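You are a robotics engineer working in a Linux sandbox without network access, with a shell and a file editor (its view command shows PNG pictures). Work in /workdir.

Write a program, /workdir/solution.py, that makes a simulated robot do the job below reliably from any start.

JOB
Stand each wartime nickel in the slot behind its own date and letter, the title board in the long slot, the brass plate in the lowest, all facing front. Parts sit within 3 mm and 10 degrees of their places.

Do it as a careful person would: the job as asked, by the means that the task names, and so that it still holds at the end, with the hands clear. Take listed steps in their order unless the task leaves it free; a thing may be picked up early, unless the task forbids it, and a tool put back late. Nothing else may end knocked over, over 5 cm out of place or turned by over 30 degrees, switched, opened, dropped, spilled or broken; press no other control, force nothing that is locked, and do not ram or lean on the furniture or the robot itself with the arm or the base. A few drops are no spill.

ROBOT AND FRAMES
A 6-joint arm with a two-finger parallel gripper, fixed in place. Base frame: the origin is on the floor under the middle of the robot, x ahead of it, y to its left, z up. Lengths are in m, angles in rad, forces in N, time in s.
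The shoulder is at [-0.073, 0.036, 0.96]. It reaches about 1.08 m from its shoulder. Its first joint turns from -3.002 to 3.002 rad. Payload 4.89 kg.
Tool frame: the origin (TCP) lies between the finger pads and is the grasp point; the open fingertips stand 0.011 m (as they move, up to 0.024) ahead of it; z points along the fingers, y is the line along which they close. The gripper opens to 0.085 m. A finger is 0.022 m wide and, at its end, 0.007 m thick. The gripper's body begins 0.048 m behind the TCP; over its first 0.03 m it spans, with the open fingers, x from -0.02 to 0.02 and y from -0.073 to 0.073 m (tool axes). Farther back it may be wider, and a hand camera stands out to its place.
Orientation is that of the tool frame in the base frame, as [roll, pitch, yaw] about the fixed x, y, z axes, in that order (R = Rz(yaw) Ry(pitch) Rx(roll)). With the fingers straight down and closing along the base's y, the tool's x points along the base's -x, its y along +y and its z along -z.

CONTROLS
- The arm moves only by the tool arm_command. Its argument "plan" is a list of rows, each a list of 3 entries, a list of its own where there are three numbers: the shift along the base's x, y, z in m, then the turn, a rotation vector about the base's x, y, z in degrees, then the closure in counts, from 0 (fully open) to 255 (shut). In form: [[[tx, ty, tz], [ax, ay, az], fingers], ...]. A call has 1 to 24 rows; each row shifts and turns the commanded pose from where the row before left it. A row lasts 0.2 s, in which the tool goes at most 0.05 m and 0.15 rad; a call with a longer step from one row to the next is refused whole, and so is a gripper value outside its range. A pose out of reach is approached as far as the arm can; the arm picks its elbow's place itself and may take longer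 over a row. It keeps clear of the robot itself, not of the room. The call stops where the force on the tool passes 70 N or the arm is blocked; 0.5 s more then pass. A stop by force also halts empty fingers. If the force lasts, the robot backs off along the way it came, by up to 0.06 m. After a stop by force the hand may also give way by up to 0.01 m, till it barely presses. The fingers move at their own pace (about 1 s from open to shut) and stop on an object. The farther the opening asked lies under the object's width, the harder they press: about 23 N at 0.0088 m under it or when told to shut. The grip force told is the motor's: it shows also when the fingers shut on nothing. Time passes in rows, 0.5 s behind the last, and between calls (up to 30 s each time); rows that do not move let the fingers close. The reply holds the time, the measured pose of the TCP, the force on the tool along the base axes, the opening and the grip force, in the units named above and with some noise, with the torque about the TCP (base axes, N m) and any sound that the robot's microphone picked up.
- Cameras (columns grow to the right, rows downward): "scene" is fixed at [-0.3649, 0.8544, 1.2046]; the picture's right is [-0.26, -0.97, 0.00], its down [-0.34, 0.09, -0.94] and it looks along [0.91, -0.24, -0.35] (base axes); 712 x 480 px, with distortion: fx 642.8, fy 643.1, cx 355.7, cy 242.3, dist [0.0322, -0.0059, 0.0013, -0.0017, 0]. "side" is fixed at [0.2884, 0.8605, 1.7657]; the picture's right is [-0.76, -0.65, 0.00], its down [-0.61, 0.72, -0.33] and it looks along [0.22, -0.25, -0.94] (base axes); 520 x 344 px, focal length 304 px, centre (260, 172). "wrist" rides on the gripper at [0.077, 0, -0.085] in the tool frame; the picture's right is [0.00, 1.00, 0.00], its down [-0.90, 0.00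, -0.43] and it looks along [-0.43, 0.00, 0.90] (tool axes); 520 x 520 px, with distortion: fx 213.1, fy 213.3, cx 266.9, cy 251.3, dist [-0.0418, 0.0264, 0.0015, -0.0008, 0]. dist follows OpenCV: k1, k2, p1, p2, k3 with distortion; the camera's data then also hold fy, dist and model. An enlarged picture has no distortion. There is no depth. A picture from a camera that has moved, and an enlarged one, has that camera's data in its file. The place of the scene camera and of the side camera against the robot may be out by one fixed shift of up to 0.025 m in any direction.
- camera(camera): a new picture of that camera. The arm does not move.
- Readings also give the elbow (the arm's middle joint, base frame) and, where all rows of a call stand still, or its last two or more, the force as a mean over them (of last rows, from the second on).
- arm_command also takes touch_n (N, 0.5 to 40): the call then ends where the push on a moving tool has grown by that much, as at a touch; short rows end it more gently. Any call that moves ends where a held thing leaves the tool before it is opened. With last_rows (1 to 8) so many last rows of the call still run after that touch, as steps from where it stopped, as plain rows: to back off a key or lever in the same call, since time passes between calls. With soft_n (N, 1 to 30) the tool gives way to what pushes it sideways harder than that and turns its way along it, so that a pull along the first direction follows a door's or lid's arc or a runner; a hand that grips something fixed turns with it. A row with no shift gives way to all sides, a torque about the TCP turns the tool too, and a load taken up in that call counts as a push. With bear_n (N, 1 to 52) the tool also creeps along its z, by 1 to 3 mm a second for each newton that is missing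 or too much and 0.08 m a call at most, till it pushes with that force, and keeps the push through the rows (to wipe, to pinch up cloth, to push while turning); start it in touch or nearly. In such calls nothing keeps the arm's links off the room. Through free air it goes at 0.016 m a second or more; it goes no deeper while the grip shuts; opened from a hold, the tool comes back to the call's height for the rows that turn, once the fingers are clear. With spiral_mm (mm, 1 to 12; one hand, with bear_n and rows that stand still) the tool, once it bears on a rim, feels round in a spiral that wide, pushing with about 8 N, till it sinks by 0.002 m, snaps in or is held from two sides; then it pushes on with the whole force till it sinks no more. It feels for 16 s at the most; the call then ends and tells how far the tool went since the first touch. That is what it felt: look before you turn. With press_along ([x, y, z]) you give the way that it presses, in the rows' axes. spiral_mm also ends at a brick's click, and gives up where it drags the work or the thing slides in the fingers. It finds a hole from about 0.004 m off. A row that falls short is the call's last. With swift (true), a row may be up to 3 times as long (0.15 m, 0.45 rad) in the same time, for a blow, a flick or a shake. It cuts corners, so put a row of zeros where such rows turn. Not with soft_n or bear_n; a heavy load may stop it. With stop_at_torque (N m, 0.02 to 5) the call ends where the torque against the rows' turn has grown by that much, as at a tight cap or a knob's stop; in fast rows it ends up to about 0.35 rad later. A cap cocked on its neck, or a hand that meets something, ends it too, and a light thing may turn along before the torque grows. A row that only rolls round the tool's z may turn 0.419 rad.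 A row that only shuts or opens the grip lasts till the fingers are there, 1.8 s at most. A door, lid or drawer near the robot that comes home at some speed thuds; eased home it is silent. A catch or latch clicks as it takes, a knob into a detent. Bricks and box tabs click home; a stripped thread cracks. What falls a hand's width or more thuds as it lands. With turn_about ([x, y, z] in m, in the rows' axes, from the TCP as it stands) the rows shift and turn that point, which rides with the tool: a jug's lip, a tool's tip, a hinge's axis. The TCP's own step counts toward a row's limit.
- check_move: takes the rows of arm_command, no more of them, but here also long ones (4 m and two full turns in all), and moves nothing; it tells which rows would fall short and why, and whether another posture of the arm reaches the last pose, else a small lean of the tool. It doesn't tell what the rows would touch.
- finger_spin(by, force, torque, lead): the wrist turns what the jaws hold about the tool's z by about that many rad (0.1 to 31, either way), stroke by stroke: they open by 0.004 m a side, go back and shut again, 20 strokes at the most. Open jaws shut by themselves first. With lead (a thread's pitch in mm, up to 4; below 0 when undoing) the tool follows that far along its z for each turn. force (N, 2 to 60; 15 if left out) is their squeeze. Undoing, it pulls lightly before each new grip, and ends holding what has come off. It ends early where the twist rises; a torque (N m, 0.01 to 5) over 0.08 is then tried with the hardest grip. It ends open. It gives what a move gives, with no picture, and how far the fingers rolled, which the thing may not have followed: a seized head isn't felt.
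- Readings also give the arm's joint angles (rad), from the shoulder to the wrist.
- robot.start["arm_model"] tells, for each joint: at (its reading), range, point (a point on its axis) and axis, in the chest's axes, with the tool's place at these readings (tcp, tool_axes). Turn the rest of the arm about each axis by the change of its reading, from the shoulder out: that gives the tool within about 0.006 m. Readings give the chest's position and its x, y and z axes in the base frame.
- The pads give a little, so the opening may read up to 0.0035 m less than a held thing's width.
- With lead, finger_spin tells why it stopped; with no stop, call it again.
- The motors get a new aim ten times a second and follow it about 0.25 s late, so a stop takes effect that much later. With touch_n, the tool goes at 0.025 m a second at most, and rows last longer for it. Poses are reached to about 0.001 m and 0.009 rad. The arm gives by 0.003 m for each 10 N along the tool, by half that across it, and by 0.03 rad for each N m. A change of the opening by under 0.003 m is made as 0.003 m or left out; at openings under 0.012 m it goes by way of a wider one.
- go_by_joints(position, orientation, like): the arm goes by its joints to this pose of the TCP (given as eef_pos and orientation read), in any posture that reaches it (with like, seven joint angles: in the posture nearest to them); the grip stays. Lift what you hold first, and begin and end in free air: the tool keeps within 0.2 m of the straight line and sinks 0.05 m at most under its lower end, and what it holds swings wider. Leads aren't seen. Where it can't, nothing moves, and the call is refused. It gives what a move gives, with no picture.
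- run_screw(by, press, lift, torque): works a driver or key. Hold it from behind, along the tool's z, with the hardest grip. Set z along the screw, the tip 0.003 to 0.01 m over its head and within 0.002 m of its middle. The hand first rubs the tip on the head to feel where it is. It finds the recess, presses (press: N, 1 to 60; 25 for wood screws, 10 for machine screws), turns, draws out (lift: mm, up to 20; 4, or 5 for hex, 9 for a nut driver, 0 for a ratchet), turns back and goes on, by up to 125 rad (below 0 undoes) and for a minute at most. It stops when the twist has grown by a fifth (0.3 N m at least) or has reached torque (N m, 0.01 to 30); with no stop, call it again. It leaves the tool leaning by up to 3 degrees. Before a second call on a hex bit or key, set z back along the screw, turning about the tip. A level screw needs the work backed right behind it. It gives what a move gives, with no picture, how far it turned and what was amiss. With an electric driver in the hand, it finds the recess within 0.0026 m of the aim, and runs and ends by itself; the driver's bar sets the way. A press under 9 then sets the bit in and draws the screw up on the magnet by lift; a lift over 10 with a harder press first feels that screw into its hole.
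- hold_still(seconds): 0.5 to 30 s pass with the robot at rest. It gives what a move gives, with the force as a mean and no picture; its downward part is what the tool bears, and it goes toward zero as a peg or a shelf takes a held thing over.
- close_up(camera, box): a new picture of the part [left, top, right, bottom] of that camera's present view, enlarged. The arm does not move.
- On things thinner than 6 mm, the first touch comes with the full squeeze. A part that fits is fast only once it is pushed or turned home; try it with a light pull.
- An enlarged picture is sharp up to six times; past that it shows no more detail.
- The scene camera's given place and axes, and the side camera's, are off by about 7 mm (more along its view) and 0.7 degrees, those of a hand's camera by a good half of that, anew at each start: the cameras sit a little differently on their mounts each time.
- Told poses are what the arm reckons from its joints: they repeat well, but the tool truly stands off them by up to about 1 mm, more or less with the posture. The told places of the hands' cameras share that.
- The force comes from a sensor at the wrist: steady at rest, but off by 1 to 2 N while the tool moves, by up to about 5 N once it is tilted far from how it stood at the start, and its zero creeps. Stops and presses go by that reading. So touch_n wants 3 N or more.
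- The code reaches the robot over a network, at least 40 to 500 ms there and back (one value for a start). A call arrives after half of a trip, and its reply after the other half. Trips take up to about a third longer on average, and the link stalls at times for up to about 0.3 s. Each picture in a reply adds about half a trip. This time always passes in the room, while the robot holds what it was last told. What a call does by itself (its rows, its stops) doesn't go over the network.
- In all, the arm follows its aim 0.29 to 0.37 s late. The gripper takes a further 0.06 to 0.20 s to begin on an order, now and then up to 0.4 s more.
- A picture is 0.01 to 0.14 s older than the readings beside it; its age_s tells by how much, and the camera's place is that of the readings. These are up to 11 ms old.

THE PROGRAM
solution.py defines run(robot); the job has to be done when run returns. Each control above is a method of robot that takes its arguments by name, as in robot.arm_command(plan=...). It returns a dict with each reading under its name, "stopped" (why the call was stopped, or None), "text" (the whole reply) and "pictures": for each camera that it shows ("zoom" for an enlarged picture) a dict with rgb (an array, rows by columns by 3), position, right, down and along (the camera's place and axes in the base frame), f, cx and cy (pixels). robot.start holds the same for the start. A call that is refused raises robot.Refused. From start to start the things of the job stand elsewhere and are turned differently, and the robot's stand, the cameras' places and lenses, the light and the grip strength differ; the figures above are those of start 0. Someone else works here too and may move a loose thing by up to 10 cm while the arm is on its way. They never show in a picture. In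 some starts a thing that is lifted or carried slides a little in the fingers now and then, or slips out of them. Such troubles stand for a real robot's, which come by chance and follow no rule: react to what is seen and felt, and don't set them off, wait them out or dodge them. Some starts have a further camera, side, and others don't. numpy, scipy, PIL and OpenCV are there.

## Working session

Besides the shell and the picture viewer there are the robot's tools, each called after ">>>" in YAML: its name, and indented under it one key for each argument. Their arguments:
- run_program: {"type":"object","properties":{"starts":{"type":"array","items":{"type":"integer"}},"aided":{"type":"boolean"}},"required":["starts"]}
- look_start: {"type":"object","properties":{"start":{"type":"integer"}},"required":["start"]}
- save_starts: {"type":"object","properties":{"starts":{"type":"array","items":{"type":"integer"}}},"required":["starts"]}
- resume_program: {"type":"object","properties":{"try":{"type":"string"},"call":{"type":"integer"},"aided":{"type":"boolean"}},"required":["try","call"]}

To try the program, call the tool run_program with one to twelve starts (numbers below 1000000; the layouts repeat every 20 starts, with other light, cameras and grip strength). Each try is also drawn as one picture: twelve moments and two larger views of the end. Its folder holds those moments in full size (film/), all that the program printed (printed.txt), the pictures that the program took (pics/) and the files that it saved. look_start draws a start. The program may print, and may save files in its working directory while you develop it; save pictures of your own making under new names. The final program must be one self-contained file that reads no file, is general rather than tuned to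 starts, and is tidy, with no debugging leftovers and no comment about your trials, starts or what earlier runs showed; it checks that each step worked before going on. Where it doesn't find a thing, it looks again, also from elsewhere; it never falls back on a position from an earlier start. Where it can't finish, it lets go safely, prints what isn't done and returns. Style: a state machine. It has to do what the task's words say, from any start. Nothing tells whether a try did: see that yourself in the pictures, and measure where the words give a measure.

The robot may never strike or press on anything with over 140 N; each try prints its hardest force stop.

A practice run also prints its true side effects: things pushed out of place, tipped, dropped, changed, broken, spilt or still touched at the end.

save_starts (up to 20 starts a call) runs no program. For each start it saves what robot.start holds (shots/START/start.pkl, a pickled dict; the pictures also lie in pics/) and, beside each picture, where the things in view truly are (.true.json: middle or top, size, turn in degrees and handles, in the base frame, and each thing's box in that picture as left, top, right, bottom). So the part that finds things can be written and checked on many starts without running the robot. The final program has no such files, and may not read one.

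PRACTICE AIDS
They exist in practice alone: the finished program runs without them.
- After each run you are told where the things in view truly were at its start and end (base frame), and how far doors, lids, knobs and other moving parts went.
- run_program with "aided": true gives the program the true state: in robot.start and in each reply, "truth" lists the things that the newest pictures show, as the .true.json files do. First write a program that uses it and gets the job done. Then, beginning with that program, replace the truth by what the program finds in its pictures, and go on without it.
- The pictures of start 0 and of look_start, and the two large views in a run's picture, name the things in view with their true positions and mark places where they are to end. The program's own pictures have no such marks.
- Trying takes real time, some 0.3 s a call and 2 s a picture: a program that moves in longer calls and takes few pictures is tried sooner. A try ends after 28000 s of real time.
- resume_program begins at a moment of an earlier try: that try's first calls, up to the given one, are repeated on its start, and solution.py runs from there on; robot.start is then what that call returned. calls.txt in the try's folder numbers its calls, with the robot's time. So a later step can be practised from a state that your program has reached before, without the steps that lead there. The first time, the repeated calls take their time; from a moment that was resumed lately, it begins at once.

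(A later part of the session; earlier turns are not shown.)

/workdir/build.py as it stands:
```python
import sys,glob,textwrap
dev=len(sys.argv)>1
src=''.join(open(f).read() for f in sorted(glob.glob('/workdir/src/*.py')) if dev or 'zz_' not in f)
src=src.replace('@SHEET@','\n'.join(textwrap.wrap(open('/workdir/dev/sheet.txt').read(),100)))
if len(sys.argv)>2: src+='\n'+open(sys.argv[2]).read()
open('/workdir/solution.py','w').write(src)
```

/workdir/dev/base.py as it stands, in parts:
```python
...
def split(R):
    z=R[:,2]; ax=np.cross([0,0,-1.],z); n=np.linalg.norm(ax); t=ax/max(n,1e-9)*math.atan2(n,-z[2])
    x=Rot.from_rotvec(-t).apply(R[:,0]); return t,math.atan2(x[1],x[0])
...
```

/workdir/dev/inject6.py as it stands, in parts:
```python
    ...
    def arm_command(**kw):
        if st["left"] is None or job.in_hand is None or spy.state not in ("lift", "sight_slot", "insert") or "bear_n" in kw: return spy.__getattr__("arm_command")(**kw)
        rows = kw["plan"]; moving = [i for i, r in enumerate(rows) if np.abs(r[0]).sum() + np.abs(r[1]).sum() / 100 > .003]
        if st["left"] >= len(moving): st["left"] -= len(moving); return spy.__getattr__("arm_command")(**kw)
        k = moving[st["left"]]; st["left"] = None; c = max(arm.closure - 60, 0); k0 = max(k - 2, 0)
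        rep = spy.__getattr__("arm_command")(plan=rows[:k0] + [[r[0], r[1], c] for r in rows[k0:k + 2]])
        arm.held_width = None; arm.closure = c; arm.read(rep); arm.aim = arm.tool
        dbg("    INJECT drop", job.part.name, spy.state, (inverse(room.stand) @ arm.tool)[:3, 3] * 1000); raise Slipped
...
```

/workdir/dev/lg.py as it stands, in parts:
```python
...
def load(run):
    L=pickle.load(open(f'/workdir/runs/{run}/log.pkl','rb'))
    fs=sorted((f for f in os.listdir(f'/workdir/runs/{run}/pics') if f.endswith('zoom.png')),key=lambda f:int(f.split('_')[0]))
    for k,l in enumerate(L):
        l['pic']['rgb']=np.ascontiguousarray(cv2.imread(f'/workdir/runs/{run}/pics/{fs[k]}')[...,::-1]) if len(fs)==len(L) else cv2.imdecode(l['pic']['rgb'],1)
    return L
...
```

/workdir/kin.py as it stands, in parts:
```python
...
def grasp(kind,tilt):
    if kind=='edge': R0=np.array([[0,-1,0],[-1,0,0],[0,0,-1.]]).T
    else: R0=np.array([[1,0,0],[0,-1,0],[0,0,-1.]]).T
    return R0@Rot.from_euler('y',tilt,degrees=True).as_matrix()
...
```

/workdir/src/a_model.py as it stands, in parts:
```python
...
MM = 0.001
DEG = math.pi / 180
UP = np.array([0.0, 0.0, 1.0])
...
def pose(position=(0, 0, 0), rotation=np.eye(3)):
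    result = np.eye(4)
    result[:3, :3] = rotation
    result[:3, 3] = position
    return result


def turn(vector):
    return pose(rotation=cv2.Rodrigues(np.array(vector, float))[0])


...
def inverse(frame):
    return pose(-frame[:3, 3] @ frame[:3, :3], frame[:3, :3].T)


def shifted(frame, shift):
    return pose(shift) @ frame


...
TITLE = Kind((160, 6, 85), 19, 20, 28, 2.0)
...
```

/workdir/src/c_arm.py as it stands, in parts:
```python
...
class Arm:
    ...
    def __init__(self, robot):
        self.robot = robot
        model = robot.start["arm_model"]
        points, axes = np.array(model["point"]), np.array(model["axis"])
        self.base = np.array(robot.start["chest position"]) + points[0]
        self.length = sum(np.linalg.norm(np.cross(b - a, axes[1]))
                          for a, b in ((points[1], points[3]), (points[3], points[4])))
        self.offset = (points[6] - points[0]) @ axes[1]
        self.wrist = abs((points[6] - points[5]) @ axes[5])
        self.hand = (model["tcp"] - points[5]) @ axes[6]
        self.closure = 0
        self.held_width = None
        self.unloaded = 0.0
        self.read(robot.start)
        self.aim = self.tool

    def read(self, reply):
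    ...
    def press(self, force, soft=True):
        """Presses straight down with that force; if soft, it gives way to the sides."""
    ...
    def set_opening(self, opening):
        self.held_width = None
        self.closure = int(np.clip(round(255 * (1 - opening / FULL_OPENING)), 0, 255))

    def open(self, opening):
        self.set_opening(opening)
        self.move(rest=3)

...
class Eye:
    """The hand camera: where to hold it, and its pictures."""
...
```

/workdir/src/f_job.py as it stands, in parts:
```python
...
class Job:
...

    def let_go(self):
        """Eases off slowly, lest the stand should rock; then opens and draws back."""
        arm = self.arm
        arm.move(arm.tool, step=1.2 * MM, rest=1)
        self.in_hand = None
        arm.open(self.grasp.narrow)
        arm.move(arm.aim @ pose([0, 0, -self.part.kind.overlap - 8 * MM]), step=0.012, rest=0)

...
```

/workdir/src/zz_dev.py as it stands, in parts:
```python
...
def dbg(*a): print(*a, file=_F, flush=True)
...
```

```bash
cd /workdir; for s in 520 523 533 537; do echo == $s; grep -E "INJECT|noted.*placed=False|put_back|feel_about|lay_down|\] take [^=]*$|\] take .* C cost|STOP|\] search" runs/041_start$s/dev.txt | cut -c1-150 | head -42; done
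```

```text
== 520
    INJECT drop 1945 P sight_slot [181.9  17.2 187.8]
    noted 1945 P placed=False seen4 at[621.4 550.7 774.9] up0.92 err[-0.1 -0.9  0.6] yaw-0.4 tilt93/94
[55-64 t162 c3.8] search 1945 P 
    INJECT drop 1943 S insert [-78.1  15.5 186.9]
    noted 1943 S placed=False seen0 at[432.  722.5 813.8] up-0.58 err[-0.4  0.7 -1.7] yaw-0.3 tilt145/144
[221-229 t526 c3.2] search 1943 S 
    noted 1943 S placed=False seen0 at[434.  724.3 816.4] up-0.65 err[0.5 0.6 5.3] yaw179.8 tilt41/144
[302-311 t739 c3.9] search 1943 S 
[322-328 t798 c0.1] lay_down 1943 S 
    noted 1943 S placed=False seen1 at[711.5 463.7 793.9] up0.01 err[-0.8 -0.2 -0.9] yaw-0.0 tilt179/180
[328-336 t812 c3.5] search 1943 S 
    noted 1943 S placed=False seen1 [0.1 0.2 0.5] [127.1   0.5 127.4] err[ 1.2  0.3 -0.2] yaw51.4 tilt90/90
    noted 1943 S placed=False seen2 [0.4 0.1 0.5] [127.    0.4 127.4] err[ 1.3  0.3 -0.1] yaw57.0 tilt90/90
    noted 1943 S placed=False seen1 at[455.4 740.1 828.6] up0.15 err[-0.4 -2.2  2.3] yaw-0.4 tilt9/8
    noted 1943 S placed=False seen2 at[455.9 740.4 827.6] up0.16 err[-0.3 -1.5  1.4] yaw-0.5 tilt9/8
    noted 1945 P placed=False seen4 at[619.  548.5 774. ] up0.95 err[ 0.3 -0.1  1. ] yaw0.4 tilt94/97
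[413-421 t1017 c3.8] search 1945 P 
[421-429 t1044 c2.1] take 1945 P C cost=8.8 z=[0.5 0.9 0. ] tilt=13 spare=155 w=0.0501
[430-436 t1065 c0.0] lay_down 1945 P 
    noted 1945 P placed=False seen4 at[685.7 437.2 781.3] up1.00 err[ 0.4 -1.3  1.6] yaw-0.0 tilt89/90
[436-445 t1089 c2.5] search 1945 P 
[445-454 t1112 c1.5] take 1945 P C cost=9.5 z=[ 0.   0.9 -0.5] tilt=29 spare=291 w=0.0501
    INJECT drop title board insert [  1.9  64.  255.2]
    noted title board placed=False seen12 at[660.5 758.5 801.9] up0.91 err[ 0.7 -0.5 -1.6] yaw-0.5 tilt97/97
[485-502 t1219 c9.8] search title board 
[502-509 t1250 c1.1] take title board C cost=6.0 z=[-0.7  0.7 -0. ] tilt=23 spare=37 w=0.0857
[510-516 t1273 c0.0] lay_down title board 
[516-690 t1716 c81.1] search title board 
    noted title board placed=False seen0 at[1048.9  435.9  772. ] up-0.92 err[ 77.6 457.3 955.5] yaw20.7 tilt69/90
[690-795 t1961 c46.7] search title board 
    INJECT drop brass plate sight_slot [-73.   31.8 176. ]
    noted brass plate placed=False seen5 at[484.4 868.5 763.4] up0.99 err[-0.7 -1.4 -0.4] yaw-0.4 tilt96/90
[809-833 t2042 c10.1] search brass plate 
    noted brass plate placed=False seen5 at[484.6 868.5 764. ] up1.00 err[-0.6 -2.  -0.2] yaw-0.5 tilt93/90
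[833-841 t2065 c3.4] search brass plate 
    noted title board placed=False seen0 at[1047.8  430.2  779.8] up-0.96 err[ 31.3 547.2 912.6] yaw16.2 tilt74/90
[841-850 t2090 c3.1] search title board 
    noted brass plate placed=False seen5 at[484.5 868.4 763.6] up1.00 err[-0.6 -1.6 -0.3] yaw-0.5 tilt92/90
[850-859 t2121 c4.2] search brass plate 
    noted title board placed=False seen0 at[1047.8  430.   780.1] up-0.97 err[ 40.1 568.3 899.4] yaw16.2 tilt75/90
[859-867 t2147 c4.0] search title board 
    noted brass plate placed=False seen5 at[484.6 868.7 763.1] up1.00 err[-0.8 -1.1  0. ] yaw-0.5 tilt91/90
== 523
   STOP 34 insert stopped in row 14: the held thing left the tool; the commanded pose is now the measured one [706.4 597.3 948.9] [0.2, 0.1, -0.1]
    noted 1945 D placed=False seen1 [-0.9 -0.7  8.5] [ -1.    0.3 -11.2] err[-0.7 -0.7 -0. ] yaw-0.1 tilt1/1
[34-42 t108 c4.0] search 1945 D 
    INJECT drop 1942 P sight_slot [ 23.1 158.4 192.2]
    noted 1942 P placed=False seen4 at[764.5 537.6 769.2] up0.98 err[-0.2 -1.2  0.8] yaw-0.5 tilt85/86
[130-138 t334 c3.3] search 1942 P 
[138-147 t366 c1.5] take 1942 P C cost=8.8 z=[-0.3  1.  -0. ] tilt=9 spare=70 w=0.05
[148-155 t390 c0.0] lay_down 1942 P 
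    noted 1942 P placed=False seen4 at[817.9 290.3 781.1] up1.00 err[ 0.2 -1.1 -0.1] yaw-0.3 tilt89/90
[155-164 t412 c3.3] search 1942 P 
[164-173 t439 c1.4] take 1942 P C cost=7.5 z=[ 0.   0.7 -0.7] tilt=44 spare=275 w=0.05
[174-181 t464 c0.1] lay_down 1942 P 
    noted 1942 P placed=False seen2 at[384.3 748.4 793.7] up0.06 err[-0.1 -1.   0.6] yaw-0.3 tilt3/0
[181-189 t478 c1.9] search 1942 P 
   STOP 230 sight_slot stopped in row 11: the held thing left the tool; the commanded pose is now the measured one [401.6 743.5 951.2] [0.0, 1.0, 0.6]
    noted 1942 S placed=False seen0 at[352.2 849.8 779.6] up-0.97 err[-0.3 -0.3 -0.1] yaw-0.7 tilt103/104
[230-249 t631 c6.8] search 1942 S 
    INJECT drop 1943 D sight_slot [ 127.9 -242.1  191.6]
    noted 1943 D placed=False seen4 at[423.1 822.8 776. ] up0.98 err[-1.1  0.2  0.6] yaw-0.3 tilt87/90
[292-301 t758 c3.3] search 1943 D 
    noted 1942 S placed=False seen0 at[352.1 849.8 779.8] up-0.96 err[-0.2 -0.2 -0.1] yaw-1.2 tilt103/104
[301-309 t778 c3.2] search 1942 S 
[309-318 t812 c1.5] take 1942 S C cost=8.8 z=[-0.  -1.   0.3] tilt=9 spare=36 w=0.05
[319-325 t832 c0.1] lay_down 1942 S 
    noted 1942 S placed=False seen0 at[763.8 349.5 779.5] up-1.00 err[ 0.8 -0.4 -1.2] yaw-0.9 tilt88/90
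[325-333 t847 c3.7] search 1942 S 
    noted 1943 D placed=False seen4 at[422.7 822.5 775.5] up0.98 err[-0.7  0.6  0.4] yaw-0.3 tilt87/90
[356-364 t943 c3.6] search 1943 D 
[364-369 t972 c1.7] take 1943 D C cost=9.5 z=[ 0.   0.7 -0.7] tilt=43 spare=54 w=0.05
[370-377 t996 c0.1] lay_down 1943 D 
    noted 1943 D placed=False seen2 at[383.1 747.3 793.7] up0.04 err[-0.1 -1.1  0.7] yaw-0.3 tilt2/0
[377-385 t1010 c1.6] search 1943 D 
    noted 1942 S placed=False seen0 at[763.6 349.6 779.8] up-1.00 err[ 0.8 -0.1 -1.4] yaw-1.4 tilt86/90
[439-449 t1168 c3.3] search 1942 S 
[449-461 t1201 c1.4] take 1942 S C cost=6.8 z=[ 0.  -0.7 -0.7] tilt=41 spare=64 w=0.05
[462-469 t1226 c0.1] lay_down 1942 S 
    noted 1942 S placed=False seen1 at[383.9 748.3 792.8] up0.01 err[ 1.1 -0.8 -0.2] yaw-0.5 tilt1/0
[469-477 t1240 c3.0] search 1942 S 
[543-553 t1413 c0.1] feel_about 1944 D 
    INJECT drop title board sight_slot [ -8.5 224.8 255.4]
    noted title board placed=False seen12 at[834.2 441.  786.4] up0.92 err[-0.6  0.3 -0.8] yaw-0.3 tilt67/67
[601-611 t1531 c4.4] search title board 
== 533
    INJECT drop 1945 D sight_slot [ 107.8 -141.2  185.7]
    noted 1945 D placed=False seen2 at[287.3 602.3 792.6] up0.19 err[-0.2 -2.3 -0.9] yaw0.3 tilt11/7
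[34-42 t109 c2.2] search 1945 D 
    INJECT drop 1944 D sight_slot [  94.8 -128.2  185.2]
    noted 1944 D placed=False seen0 at[418.1 784.1 765.4] up-1.00 err[-0.1 -0.6  1.2] yaw0.4 tilt89/89
[295-361 t814 c26.4] search 1944 D 
[361-371 t850 c2.6] take 1944 D 
    noted 1944 D placed=False seen0 at[418.  784.5 764.9] up-1.00 err[-0.4 -1.1  1. ] yaw0.6 tilt89/89
[371-380 t870 c3.2] search 1944 D 
[380-391 t905 c2.4] take 1944 D C cost=8.8 z=[ 0.  -0.8 -0.6] tilt=37 spare=199 w=0.0502
[392-399 t932 c0.1] lay_down 1944 D 
    noted 1944 S placed=False seen2 at[605.5 280.6 794.2] up0.04 err[-0.6 -2.9  1. ] yaw0.7 tilt2/0
[399-418 t982 c4.7] search 1944 D 
    noted 1944 D placed=False seen1 at[682.9 243.2 792.2] up0.01 err[ 0.9  0.7 -0.8] yaw0.4 tilt1/0
[418-428 t1014 c3.6] search 1944 D 
    noted 1944 S placed=False seen2 at[605.6 281.  794.1] up0.03 err[-0.7 -2.5  1. ] yaw0.4 tilt2/0
[449-457 t1080 c2.5] search 1944 S 
    INJECT drop title board sight_slot [-59.9 167.6 257.5]
    noted title board placed=False seen0 at[706.9 503.  800.9] up-0.88 err[ 0.4 -1.5 -0.1] yaw0.8 tilt91/90
[492-528 t1258 c17.2] search title board 
[528-536 t1290 c1.5] take title board C cost=6.0 z=[-0.8 -0.6 -0. ] tilt=24 spare=172 w=0.0851
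[562-590 t1422 c0.3] feel_about title board 
    noted title board placed=False seen3 [ 0.7  0.1 43.7] [ -1.8 -89.8   0.7] err[ 4.9 -3.2 -1.9] yaw-4.0 tilt90/90
    noted title board placed=False seen5 at[528.8 435.1 892. ] up0.06 err[-0.   0.2 -1.5] yaw0.4 tilt90/90
    INJECT drop brass plate insert [ -0.7 -89.9 182.5]
[639-821 t1972 c79.4] search brass plate 
[821-1003 t2405 c75.0] search brass plate 
[1003-1199 t2928 c86.2] search brass plate 
== 537
   STOP 138 insert stopped in row 9: the held thing left the tool; the commanded pose is now the measured one [396.  662.2 867.1] [-0.1, 0.7, 0.3]
    noted 1942 S placed=False seen0 at[331.6 597.3 763.5] up-1.00 err[-1.   0.5 -0.9] yaw-0.4 tilt89/90
[138-155 t361 c7.3] search 1942 S 
[155-164 t396 c2.1] take 1942 S C cost=8.8 z=[ 0.  -0.7 -0.7] tilt=44 spare=429 w=0.05
[165-172 t423 c0.1] lay_down 1942 S 
    noted 1942 S placed=False seen1 at[739.3 375.7 793.1] up0.01 err[ 0.9 -1.5  0.1] yaw-0.6 tilt1/0
[172-182 t450 c3.1] search 1942 S 
    INJECT drop 1943 P sight_slot [ 15.2  32.5 190. ]
[233-471 t1173 c89.7] search 1943 P 
[471-687 t1702 c70.4] search 1943 P 
[687-903 t2246 c69.1] search 1943 P 
    INJECT drop 1944 D sight_slot [-87.7   8.2 187.5]
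    noted 1944 D placed=False seen0 at[302.1 751.5 763.1] up-1.00 err[-1.2  0.1 -0.8] yaw0.1 tilt86/90
[991-1009 t2487 c6.7] search 1944 D 
    INJECT drop title board sight_slot [173.8  78.7 255.3]
    noted title board placed=False seen10 at[739.7 566.1 783.3] up0.97 err[-0.7 -1.  -1.4] yaw0.1 tilt104/104
[1052-1069 t2628 c10.2] search title board 
[1069-1079 t2666 c1.3] take title board 
    noted title board placed=False seen11 at[736.5 566.7 783.1] up0.96 err[-0.6 -0.7 -1.7] yaw-0.4 tilt106/106
[1079-1087 t2686 c4.5] search title board 
    INJECT drop brass plate insert [  1.  -89.6  91.4]
[1109-1118 t2763 c3.8] search brass plate 
    noted 1944 D placed=False seen0 at[302.1 751.2 763. ] up-1.00 err[-1.   0.  -0.7] yaw-0.6 tilt85/90
[1118-1126 t2786 c2.9] search 1944 D 
    noted title board placed=False seen11 at[736.4 566.8 782.8] up0.96 err[-0.7 -0.4 -1.6] yaw-0.4 tilt106/106
[1126-1135 t2818 c4.4] search title board 
    noted 1944 D placed=False seen0 at[302.  751.4 763.2] up-1.00 err[-1.2  0.2 -0.7] yaw0.0 tilt86/90
[1135-1144 t2850 c3.2] search 1944 D 
    noted title board placed=False seen11 at[736.6 566.8 783.2] up0.96 err[-0.6 -0.8 -1.5] yaw-0.4 tilt106/106
[1144-1152 t2876 c3.7] search title board 
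    noted 1944 D placed=False seen0 at[302.3 751.4 763.2] up-1.00 err[-1.1  0.3 -0.9] yaw0.0 tilt85/90
[1152-1160 t2902 c3.3] search 1944 D 
    noted title board placed=False seen11 at[736.7 566.8 782.7] up0.96 err[-0.6 -0.4 -1.3] yaw-0.4 tilt106/106
[1160-1168 t2927 c3.9] search title board 
    noted 1944 D placed=False seen0 at[302.2 751.3 763.1] up-1.00 err[-1.1  0.1 -0.8] yaw0.0 tilt87/90
[1168-1176 t2949 c2.9] search 1944 D 
    noted title board placed=False seen12 at[736.4 566.7 783.1] up0.96 err[-0.6 -0.7 -1.7] yaw-0.4 tilt106/106
[1176-1184 t2968 c3.9] search title board 
    noted 1942 P placed=False seen1 [-2.5 -0.1 -3.7] [-0.4  1.6  0.3] err[-3.7  1.2 -2.7] yaw0.5 tilt2/0
```

```bash
cd /workdir && grep -n -A12 "take title board C" runs/041_start520/dev.txt | cut -c1-170 | head -24; ls runs/041_start520/film; sed -n 507,520p runs/041_start520/calls.txt; cat dev/lg.py; python3 dev/lg.py 041_start520 "500<n<530" 4 400
```

```text
148:[502-509 t1250 c1.1] take title board C cost=6.0 z=[-0.7  0.7 -0. ] tilt=23 spare=37 w=0.0857
149-[510-510 t1252 c1.4] sight_slot title board  err[-0.5 -0.5  0.9] yaw-0.3 tilt0/0 [514.3 667.  760.9] -49.27
150-[510-516 t1273 c0.0] lay_down title board 
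151-    outline 0.33 [658.4 321.5 751.3]
152-   TEXT 527 heard: thud, thud
153-    outline 0.46 [792.2 541.5 774. ]
154-    outline 0.44 [1040.   426.6  772.7]
155-    outline 0.23 [476.5 380.2 747.6]
156-    outline 0.48 [781.5 549.8 766.5]
157-    outline 0.36 [663.2 351.4 808. ]
158-    outline 0.45 [1016.2  440.4  795.8]
159-    outline 0.53 [784.1 551.9 772.1]
160-    outline 0.20 [557.4 282.5 791.2]
00_0s.png
01_82s.png
02_199s.png
03_400s.png
04_774s.png
05_1084s.png
06_1337s.png
07_1840s.png
08_2533s.png
09_3118s.png
10_3650s.png
11_4069s.png
507 1244.9 s arm_command
508 1248.7 s arm_command
509 1250.4 s arm_command
510 1252.2 s arm_command
511 1257.9 s arm_command
512 1265.6 s arm_command
513 1268.8 s arm_command
514 1270.3 s arm_command
515 1271.8 s arm_command
516 1273.3 s arm_command
517 1278.1 s arm_command
518 1278.3 s close_up
519 1282.9 s arm_command
520 1283.1 s close_up
import sys,pickle,cv2,os,numpy as np
def load(run):
    L=pickle.load(open(f'/workdir/runs/{run}/log.pkl','rb'))
    fs=sorted((f for f in os.listdir(f'/workdir/runs/{run}/pics') if f.endswith('zoom.png')),key=lambda f:int(f.split('_')[0]))
    for k,l in enumerate(L):
        l['pic']['rgb']=np.ascontiguousarray(cv2.imread(f'/workdir/runs/{run}/pics/{fs[k]}')[...,::-1]) if len(fs)==len(L) else cv2.imdecode(l['pic']['rgb'],1)
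    return L
def sheet(ims,nc,sz,tags=None,out='/workdir/m.png',gamma=.7):
    o=[]
    for k,im in enumerate(ims):
        im=cv2.resize((255*(im/255.)**gamma).astype(np.uint8),(sz,int(sz*im.shape[0]/im.shape[1])),interpolation=cv2.INTER_AREA)
        if tags: cv2.putText(im,tags[k],(3,14),0,.5,(0,255,0))
        o.append(im)
    while len(o)%nc: o.append(o[0]*0)
    cv2.imwrite(out,np.vstack([np.hstack(o[i:i+nc]) for i in range(0,len(o),nc)])[...,::-1])
if __name__=='__main__':
    L=load(sys.argv[1]); sel=[l for l in L if eval(sys.argv[2],dict(l))]
    sheet([l['pic']['rgb'] for l in sel],int(sys.argv[3]),int(sys.argv[4]),[f"{l['n']} {l['state']} {l['part']}" for l in sel]); print(len(sel),sel[0]['pic']['rgb'].shape,[round(l['pic']['f']) for l in sel])
7 (520, 520, 3) [325, 364, 302, 264, 321, 376, 277]
```

View /workdir/m.png

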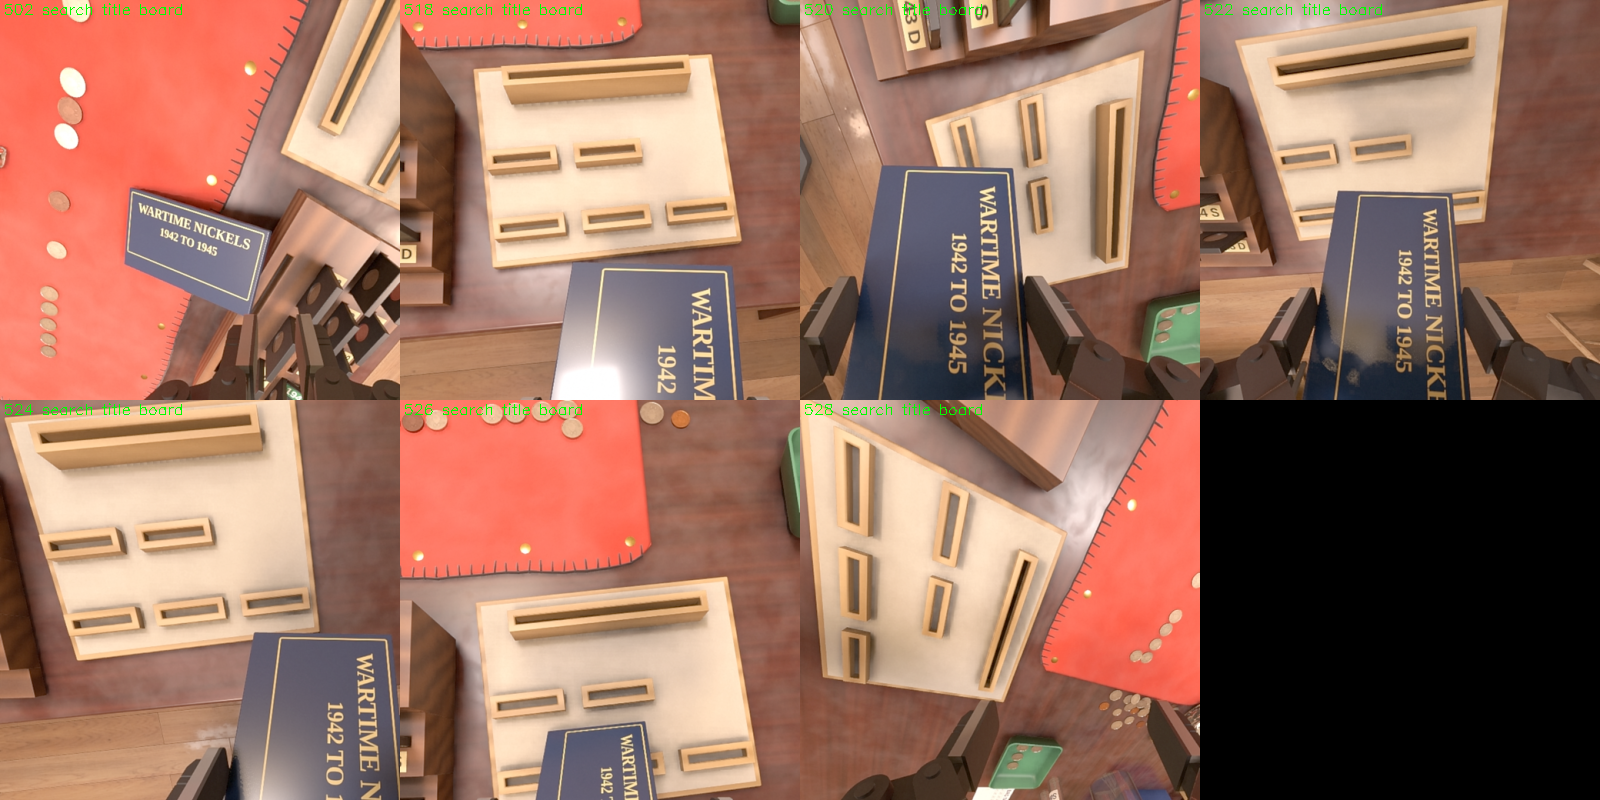

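View /workdir/runs/041_start520/film/06_1337s.png

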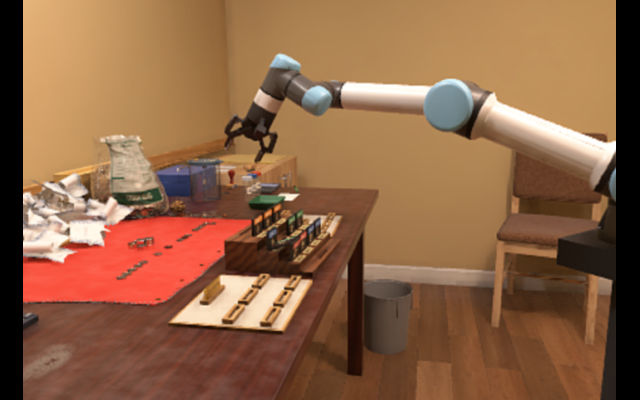

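```bash
cd /workdir && python3 - <<'E'
import pickle,numpy as np
np.set_printoptions(precision=1,suppress=True,linewidth=200)
L=pickle.load(open('runs/041_start520/log.pkl','rb'))
for e in L:
    if 500<e['n']<545 or e['n']<12:
        t=[t for t in e['truth'] if 'title' in t['name']]
        print(e['n'],e['opening'],t and ((np.linalg.inv(e['tool'])@np.r_[t[0]['centre'],1])[:3]*1000,t[0]['yaw'],t[0]['tilt']))
E
for r in runs/0{15,16,17,18,20,21,22,23,24,25,26,27,28,29,31,33,41}_start*; do [ -f $r/dev.txt ] && grep -H -A4 "take title board C" $r/dev.txt | grep -E "take title|lay_down|noted|outline|thud|push" | cut -c6-130; done 2>/dev/null | grep -B1 -A1 lay_down | head -60
```

```text
2 0.0851 (array([ -65.4, -411.6,  283.9]), -43.0, 0)
4 0.0851 (array([  -5.9, -302.3,  190.5]), -43.0, 0)
6 0.0851 (array([-264.6,   -0.1,  168.1]), -43.0, 0)
8 0.0851 (array([-101. ,  267.6,  138. ]), -43.0, 0)
10 0.0851 (array([ -57. , -299.6,  140.9]), -43.0, 0)
502 0.0199 (array([ -2.1, -84.8, 153.9]), -121.0, 97)
518 0.0857 (array([-3.9, -0. , 11.1]), -145.0, 84)
520 0.0857 (array([-3.6, -0. , 11.3]), -64.0, 86)
522 0.0857 (array([-4.2, -0. , 11.5]), -144.0, 86)
524 0.0857 (array([-3.9,  0.1, 11.7]), -146.0, 83)
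526 0.0851 (array([-68.2, -14. ,  70.6]), -142.0, 50)
528 0.0851 (array([  86.9, -912.7,  741.7]), 121.0, 90)
530 0.0851 (array([-562.6,  316.7,  930.2]), 121.0, 90)
533 0.0851 (array([  3.4, 571.7, 917.9]), 121.0, 90)
536 0.0851 (array([-924.7,  251.8,  536.3]), 121.0, 90)
538 0.0851 (array([  243. , -1112.9,   492. ]), 121.0, 90)
540 0.0851 (array([-857.6,  237.9,  731.8]), 121.0, 90)
542 0.0851 (array([-813.8,  152.1,  733.5]), 121.0, 90)
018_start66/dev.txt:[777-790 t2022 c0.3] take title board C cost=6.0 z=[0.6 0.8 0. ] tilt=10 spare=16 w=0.0856
018_start66/dev.txt-[791-800 t2058 c0.0] lay_down title board 
018_start66/dev.txt-    outline 0.94 [694.1 423.3 779.6]
--
018_start78/dev.txt:[495-503 t1057 c0.5] take title board C cost=6.0 z=[-0.6 -0.8 -0. ] tilt=9 spare=43 w=0.0852
018_start78/dev.txt-[504-509 t1073 c0.0] lay_down title board 
018_start78/dev.txt-    outline 0.95 [691.6 361.9 780.2]
--
020_start129/dev.txt:[334-343 t716 c0.9] take title board C cost=6.6 z=[-0.3  1.  -0. ] tilt=17 spare=50 w=0.0848
020_start129/dev.txt-[344-350 t740 c0.0] lay_down title board 
020_start129/dev.txt-    outline 0.88 [622.3 267.6 780.7]
--
041_start520/dev.txt:[502-509 t1250 c1.1] take title board C cost=6.0 z=[-0.7  0.7 -0. ] tilt=23 spare=37 w=0.0857
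041_start520/dev.txt-[510-516 t1273 c0.0] lay_down title board 
041_start520/dev.txt-    outline 0.33 [658.4 321.5 751.3]
--
041_start522/dev.txt:[994-1007 t2204 c1.1] take title board C cost=6.0 z=[-0.7  0.7 -0. ] tilt=12 spare=39 w=0.0849
041_start522/dev.txt-[1008-1015 t2230 c0.0] lay_down title board 
041_start522/dev.txt-    outline 0.90 [677.6 414.8 778.8]
```

```bash
cd /workdir && cat > solution.py <<'E'
import numpy as np
def run(robot):
    print(robot.start["grip_width"], robot.start["eef_pos"], robot.start["force"])
    def say(tag, r): print(tag, r["time"], r["grip_width"], r["finger_force"], r["force"], [l for l in r["text"].split("\n") if "heard" in l])
    for k in range(3):
        say("still", robot.hold_still(seconds=8))
    for k in range(6):
        rows=[[[0,0,s*0.012],[0,0,0],0] for s in (1,-1)*6]
        r=robot.arm_command(plan=rows); say("shake", r)
        if r["grip_width"]<0.0853: break
E
```

```text
(no output)
```

>>> resume_program:
  try: "041_start520"
  call: 516

```text
start 520: the program ran to its end; ended at 1319 s after 9 calls; force stops 0; side effects: wn title is still touched; picture: runs/042_start520/film.png
truly, at the start (base frame, m): stepped coin stand middle [0.515, 0.667, 0.795], turned -49.0 degrees; wartime nickel holder middle [0.675, 0.543, 0.793], turned -43.0 degrees; wartime nickel holder middle [0.271, 0.825, 0.793], turned -44.0 degrees; wartime nickel holder middle [0.688, 0.44, 0.793], turned -43.0 degrees; wartime nickel holder middle [0.26, 0.928, 0.793], turned -44.0 degrees; wartime nickel holder middle [0.374, 0.816, 0.793], turned -44.0 degrees; wartime nickel holder middle [0.733, 0.488, 0.793], turned -43.0 degrees; wartime nickel holder middle [0.214, 0.881, 0.793], turned -44.0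 degrees; wartime nickel holder middle [0.63, 0.495, 0.793], turned -43.0 degrees; wartime nickel holder middle [0.746, 0.385, 0.793], turned -43.0 degrees; wartime nickel holder middle [0.328, 0.769, 0.793], turned -44.0 degrees; wartime nickel holder middle [0.317, 0.872, 0.793], turned -44.0 degrees; title board middle [0.782, 0.539, 0.81], turned -43.0 degrees; brass plate middle [0.366, 0.922, 0.782], turned -44.0 degrees
truly, at the end (base frame, m): stepped coin stand middle [0.515, 0.667, 0.795], turned -49.0 degrees; wartime nickel holder middle [0.416, 0.707, 0.806], turned -49.0 degrees; wartime nickel holder middle [0.46, 0.661, 0.806], turned -49.0 degrees; wartime nickel holder middle [0.5, 0.613, 0.806], turned -49.0 degrees; wartime nickel holder middle [0.541, 0.566, 0.806], turned -49.0 degrees; wartime nickel holder middle [0.456, 0.74, 0.826], turned -49.0 degrees; wartime nickel holder middle [0.435, 0.722, 0.822], turned -139.0 degrees; wartime nickel holder middle [0.537, 0.644, 0.826], turned -49.0 degrees; wartime nickel holder middle [0.578, 0.597, 0.826], turned -49.0 degrees; wartime nickel holder middle [0.511, 0.748, 0.846], turned -49.0 degrees; wartime nickel holder middle [0.553, 0.7, 0.846], turned -49.0 degrees; wartime nickel holder middle [0.594, 0.652, 0.846], turned -49.0 degrees; title board middle [0.687, 0.417, 0.807], turned -92.0 degrees; brass plate middle [0.363, 0.919, 0.782], turned -44.0 degrees; second nickel board middle [0.732, 0.487, 0.774], turned -43.0 degrees; nickel middle [1.004, 0.453, 0.765], turned -45.0 degrees
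truly, parts that move: scale tare button slides from 0 (shut) to 2 (open) mm: -0 at the start, -0 to -0 on the way, -0 at the end
0.0857 [0.6868, 0.4121, 0.8172] [1.7, 2.3, 1.1]
still 1282.0 0.0857 0.3 [1.8, 2.2, 1.3] []
still 1290.7 0.0857 0.1 [2.1, 2.2, 1.0] []
still 1299.4 0.0857 0.1 [1.8, 2.2, 1.3] []
shake 1302.6 0.0857 0.0 [2.2, 2.6, 1.6] []
shake 1305.9 0.0857 0.4 [1.8, 2.9, 1.5] []
shake 1309.1 0.0857 0.4 [1.8, 3.0, 1.1] []
shake 1312.4 0.0857 0.7 [1.8, 2.1, 1.8] []
shake 1315.7 0.0857 0.1 [2.1, 3.1, 1.6] []
shake 1318.9 0.0857 0.2 [1.8, 2.9, 1.4] []
```

```bash
cd /workdir && cat > solution.py <<'E'
import numpy as np
from scipy.spatial.transform import Rotation
def run(robot):
    def say(tag, r): print(tag, r["time"], r["grip_width"], r["eef_pos"], r["force"], r["stopped"], [l for l in r["text"].split("\n") if "heard" in l]); return r
    go=lambda rows,**k: robot.arm_command(plan=rows,**k)
    Z=[0,0,0]
    say("down", go([[[0,0,-0.004],Z,0]]*12, touch_n=4))
    say("press", go([[Z,Z,0]]*8, bear_n=6, press_along=[0,0,-1]))
    for a in (2,-2,-2,2):
        r=say(f"twist {a}", go([[Z,[0,0,a],0]]*4+[[Z,Z,0]]*2))
    say("up", go([[[0,0,0.006],Z,0]]*6+[[Z,Z,0]]*3))
E
```

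```text
(no output)
```

>>> resume_program:
  try: "041_start520"
  call: 516

```text
start 520: the program ran to its end; ended at 1290 s after 7 calls; force stops 0; side effects: none; picture: runs/043_start520/film.png
truly, at the start (base frame, m): stepped coin stand middle [0.515, 0.667, 0.795], turned -49.0 degrees; wartime nickel holder middle [0.675, 0.543, 0.793], turned -43.0 degrees; wartime nickel holder middle [0.271, 0.825, 0.793], turned -44.0 degrees; wartime nickel holder middle [0.688, 0.44, 0.793], turned -43.0 degrees; wartime nickel holder middle [0.26, 0.928, 0.793], turned -44.0 degrees; wartime nickel holder middle [0.374, 0.816, 0.793], turned -44.0 degrees; wartime nickel holder middle [0.733, 0.488, 0.793], turned -43.0 degrees; wartime nickel holder middle [0.214, 0.881, 0.793], turned -44.0 degrees; wartime nickel holder middle [0.63, 0.495, 0.793], turned -43.0 degrees; wartime nickel holder middle [0.746, 0.385, 0.793], turned -43.0 degrees; wartime nickel holder middle [0.328, 0.769, 0.793], turned -44.0 degrees; wartime nickel holder middle [0.317, 0.872, 0.793], turned -44.0 degrees; title board middle [0.782, 0.539, 0.81], turned -43.0 degrees; brass plate middle [0.366, 0.922, 0.782], turned -44.0 degrees
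truly, at the end (base frame, m): stepped coin stand middle [0.515, 0.667, 0.795], turned -49.0 degrees; wartime nickel holder middle [0.416, 0.707, 0.806], turned -49.0 degrees; wartime nickel holder middle [0.46, 0.661, 0.806], turned -49.0 degrees; wartime nickel holder middle [0.5, 0.613, 0.806], turned -49.0 degrees; wartime nickel holder middle [0.541, 0.566, 0.806], turned -49.0 degrees; wartime nickel holder middle [0.456, 0.74, 0.826], turned -49.0 degrees; wartime nickel holder middle [0.435, 0.722, 0.822], turned -139.0 degrees; wartime nickel holder middle [0.537, 0.644, 0.826], turned -49.0 degrees; wartime nickel holder middle [0.578, 0.597, 0.826], turned -49.0 degrees; wartime nickel holder middle [0.511, 0.748, 0.846], turned -49.0 degrees; wartime nickel holder middle [0.553, 0.7, 0.846], turned -49.0 degrees; wartime nickel holder middle [0.594, 0.652, 0.846], turned -49.0 degrees; title board middle [0.687, 0.416, 0.78], turned -90.0 degrees; brass plate middle [0.363, 0.919, 0.782], turned -44.0 degrees; second nickel board middle [0.73, 0.481, 0.774], turned -44.0 degrees; nickel middle [1.004, 0.453, 0.765], turned -45.0 degrees
down 1276.0 0.0857 [0.6879, 0.4118, 0.7883] [2.3, 2.6, 0.8] stopped in row 10: the force on the tool changed by as much as was asked; the commanded pose now lies on the row's line, as far along as the tool got []
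press 1278.5 0.0857 [0.6878, 0.4121, 0.7866] [3.1, 4.7, 6.0] None []
twist 2 1280.6 0.0857 [0.6871, 0.4118, 0.7848] [2.0, 2.8, 1.6] None []
twist -2 1282.7 0.0857 [0.6874, 0.412, 0.7856] [2.3, 4.0, 3.3] None []
twist -2 1284.8 0.0857 [0.6878, 0.4122, 0.7858] [2.1, 4.7, 5.3] None []
twist 2 1286.8 0.0851 [0.6872, 0.4115, 0.7852] [1.2, 2.5, 1.7] None []
up 1289.5 0.0851 [0.6867, 0.4116, 0.8209] [2.3, 2.6, 1.3] None []
```

```bash
cd /workdir && python3 - <<'E'
import pickle,glob,collections
c=collections.Counter()
for f in glob.glob('shots/*/start.pkl'):
    c[pickle.load(open(f,'rb'))['grip_width']]+=1
print(sorted(c.items()))
for d in sorted(glob.glob('runs/041_*'))+sorted(glob.glob('runs/033_*')):
    L=pickle.load(open(d+'/log.pkl','rb'))
    print(d[-3:],sorted(collections.Counter(e['opening'] for e in L if e['opening']>0.083).items()),end='; ')
E
grep -h "take title board C" runs/*/dev.txt | grep -o "w=.*" | sort | uniq -c
```

```text
[(0.085, 5), (0.0851, 42), (0.0852, 43), (0.0853, 30)]
520 [(0.0851, 135), (0.0857, 4)]; 521 [(0.0851, 10)]; 522 [(0.0835, 8), (0.0851, 18)]; 523 [(0.0853, 10)]; 524 [(0.0853, 14)]; 525 [(0.0851, 11)]; 532 [(0.0852, 14)]; 533 [(0.0851, 16)]; 534 [(0.0853, 10)]; 535 [(0.0851, 10)]; 536 [(0.0851, 10)]; 537 [(0.085, 5), (0.0853, 11)]; 434 [(0.0851, 10)]; 442 [(0.0851, 10)]; 443 [(0.0851, 10)]; 444 [(0.0852, 10)]; 445 [(0.0853, 14)]; 446 [(0.0852, 12)]; 447 [(0.0851, 15)]; 448 [(0.0851, 10)]; 449 [(0.0852, 12)]; 450 [(0.0851, 10)]; 451 [(0.0853, 10)]; 452 [(0.0852, 10)];       2 w=0.0847
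      4 w=0.0848
      1 w=0.0849
      7 w=0.0851
      3 w=0.0852
      4 w=0.0853
      2 w=0.0856
      3 w=0.0857
      1 w=0.0858
```

```bash
cd /workdir && grep -A7 -E "take title board C.*w=0.085[678]" runs/*/dev.txt | grep -v "^--" | grep -E "take title|lay_down|noted|outline|thud|verify" | cut -c6-140 | head -30; python3 - <<'E'
def edit(p,a,b):
    s=open(p).read(); assert s.count(a)==1,a; open(p,'w').write(s.replace(a,b))
edit('src/c_arm.py','''        self.read(robot.start)
        self.aim = self.tool
''','''        self.read(robot.start)
        self.aim, self.widest = self.tool, self.opening
''')
edit('src/f_job.py','''    def let_go(self):
        """Eases off slowly, lest the stand should rock; then opens and draws back."""
        arm = self.arm
        arm.move(arm.tool, step=1.2 * MM, rest=1)
        self.in_hand = None
        arm.open(self.grasp.narrow)
''','''    def twist_free(self):
        """Works the open fingers off a part that has jammed between them."""
        arm, start = self.arm, self.arm.tool
        for twist in (8, -8, 0, 13, -13, 0):
            if arm.opening < arm.widest + 0.25 * MM:
                break
            arm.press(6, soft=False)
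            twisted = start @ turn(self.grasp.tool[1, :3] * twist * DEG)
            arm.move(pose(arm.aim[:3, 3], twisted[:3, :3]))

    def let_go(self):
        """Eases off slowly, lest the stand should rock; then opens and draws back."""
        arm = self.arm
        arm.move(arm.tool, step=1.2 * MM, rest=1)
        self.in_hand = None
        arm.open(self.grasp.narrow)
        if self.grasp.tight:
            self.twist_free()
''')
E
cat > dev/stuck.py <<'E'
_E0 = Eye.__init__
def _E1(self, arm):
    arm.robot.start["pictures"] = arm.robot.r.camera(camera="wrist")["pictures"]; _E0(self, arm)
Eye.__init__ = _E1
def _first(job):
    arm = job.arm; arm.widest = 0.0851
    job.part = job.room.named["title board"]
    gs = [g for g in job.planners[TITLE].grasps if g.tight and abs(g.cost - 6) < .01]
    job.grasp = min(gs, key=lambda g: np.linalg.norm((arm.tool @ inverse(g.tool))[:3, 1] + UP))
    arm.set_opening(job.grasp.width - 12 * MM); arm.aim = shifted(arm.tool, -UP * 2 * MM)
    m0 = arm.move
    def move(*a, **k):
        r = m0(*a, **k); dbg("move", r, arm.opening, arm.tool[:3, 3] * 1000, job.robot.last["force"]); return r
    arm.move = move
    def go():
        job.let_go(); arm.move(shifted(arm.aim, UP * .05))
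    return go
E
python3 build.py dev dev/stuck.py
```

```text
018_start64/dev.txt:[367-377 t798 c0.6] take title board C cost=8.0 z=[-0.9 -0.5 -0. ] tilt=36 spare=130 w=0.0857
018_start66/dev.txt:[777-790 t2022 c0.3] take title board C cost=6.0 z=[0.6 0.8 0. ] tilt=10 spare=16 w=0.0856
018_start66/dev.txt-[791-800 t2058 c0.0] lay_down title board 
018_start66/dev.txt-    outline 0.94 [694.1 423.3 779.6]
018_start66/dev.txt-    noted title board placed=False seen10 at[692.1 423.2 781.6] up1.00 err[-0.9 -1.6 -2. ] yaw-0.2 tilt91/90
018_start66/dev.txt-[809-818 t2114 c0.3] take title board C cost=6.0 z=[-0.7  0.7 -0. ] tilt=45 spare=272 w=0.0853
018_start78/dev.txt:[518-532 t1132 c0.5] take title board C cost=6.0 z=[-0.7 -0.7 -0. ] tilt=45 spare=293 w=0.0856
020_start125/dev.txt:[500-511 t1312 c0.9] take title board C cost=6.6 z=[-0.7 -0.7 -0. ] tilt=22 spare=154 w=0.0857
020_start133/dev.txt:[387-401 t852 c1.3] take title board C cost=6.6 z=[ 0.6 -0.8  0. ] tilt=36 spare=221 w=0.0858
020_start133/dev.txt-    noted title board placed=False seen3 at[528.4 437.4 896.9] up0.05 err[-4.8 -2.5 -2.8] yaw1.8 tilt90/90
020_start133/dev.txt-    noted title board placed=False seen5 at[529.4 434.7 892.4] up0.07 err[-0.4  0.6 -2.4] yaw-0.4 tilt90/90
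020_start133/dev.txt-[413-418 t888 c0.7] verify title board 
041_start520/dev.txt:[502-509 t1250 c1.1] take title board C cost=6.0 z=[-0.7  0.7 -0. ] tilt=23 spare=37 w=0.0857
041_start520/dev.txt-[510-516 t1273 c0.0] lay_down title board 
041_start520/dev.txt-    outline 0.33 [658.4 321.5 751.3]
041_start520/dev.txt-   TEXT 527 heard: thud, thud
041_start520/dev.txt-    outline 0.46 [792.2 541.5 774. ]
041_start520/dev.txt-    outline 0.44 [1040.   426.6  772.7]
041_start520/dev.txt-    outline 0.23 [476.5 380.2 747.6]
```

>>> resume_program:
  try: "041_start520"
  call: 513

```text
start 520: the program ran to its end; ended at 1281 s after 7 calls; force stops 0; side effects: none; picture: runs/044_start520/film.png
truly, at the start (base frame, m): stepped coin stand middle [0.515, 0.667, 0.795], turned -49.0 degrees; wartime nickel holder middle [0.675, 0.543, 0.793], turned -43.0 degrees; wartime nickel holder middle [0.271, 0.825, 0.793], turned -44.0 degrees; wartime nickel holder middle [0.688, 0.44, 0.793], turned -43.0 degrees; wartime nickel holder middle [0.26, 0.928, 0.793], turned -44.0 degrees; wartime nickel holder middle [0.374, 0.816, 0.793], turned -44.0 degrees; wartime nickel holder middle [0.733, 0.488, 0.793], turned -43.0 degrees; wartime nickel holder middle [0.214, 0.881, 0.793], turned -44.0 degrees; wartime nickel holder middle [0.63, 0.495, 0.793], turned -43.0 degrees; wartime nickel holder middle [0.746, 0.385, 0.793], turned -43.0 degrees; wartime nickel holder middle [0.328, 0.769, 0.793], turned -44.0 degrees; wartime nickel holder middle [0.317, 0.872, 0.793], turned -44.0 degrees; title board middle [0.782, 0.539, 0.81], turned -43.0 degrees; brass plate middle [0.366, 0.922, 0.782], turned -44.0 degrees
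truly, at the end (base frame, m): stepped coin stand middle [0.515, 0.667, 0.795], turned -49.0 degrees; wartime nickel holder middle [0.416, 0.707, 0.806], turned -49.0 degrees; wartime nickel holder middle [0.46, 0.661, 0.806], turned -49.0 degrees; wartime nickel holder middle [0.5, 0.613, 0.806], turned -49.0 degrees; wartime nickel holder middle [0.541, 0.566, 0.806], turned -49.0 degrees; wartime nickel holder middle [0.456, 0.74, 0.826], turned -49.0 degrees; wartime nickel holder middle [0.435, 0.722, 0.822], turned -139.0 degrees; wartime nickel holder middle [0.537, 0.644, 0.826], turned -49.0 degrees; wartime nickel holder middle [0.578, 0.597, 0.826], turned -49.0 degrees; wartime nickel holder middle [0.511, 0.748, 0.846], turned -49.0 degrees; wartime nickel holder middle [0.553, 0.7, 0.846], turned -49.0 degrees; wartime nickel holder middle [0.594, 0.652, 0.846], turned -49.0 degrees; title board middle [0.686, 0.442, 0.78], turned -95.0 degrees; brass plate middle [0.363, 0.919, 0.782], turned -44.0 degrees; second nickel board middle [0.732, 0.487, 0.774], turned -43.0 degrees; nickel middle [1.004, 0.453, 0.765], turned -45.0 degrees
truly, parts that move: scale tare button slides from 0 (shut) to 2 (open) mm: -0 at the start, -0 to -0 on the way, -0 at the end
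```

```bash
cd /workdir && cat $(ls -d runs/* | tail -1)/dev.txt | cut -c1-170
```

```text
move True 0.0857 [686.1 437.1 792.2] [1.7, 3.0, 1.6]
move True 0.0857 [686.1 437.2 792.1] [1.3, 3.1, 1.5]
move True 0.0851 [686.5 437.1 787.4] [1.9, 2.5, 1.8]
move True 0.0851 [683.5 411.6 812.7] [1.9, 2.8, 2.0]
move True 0.0851 [683.6 411.9 862.7] [2.1, 2.0, 1.3]
[0-6 t1281 c0.0] go title board 
```

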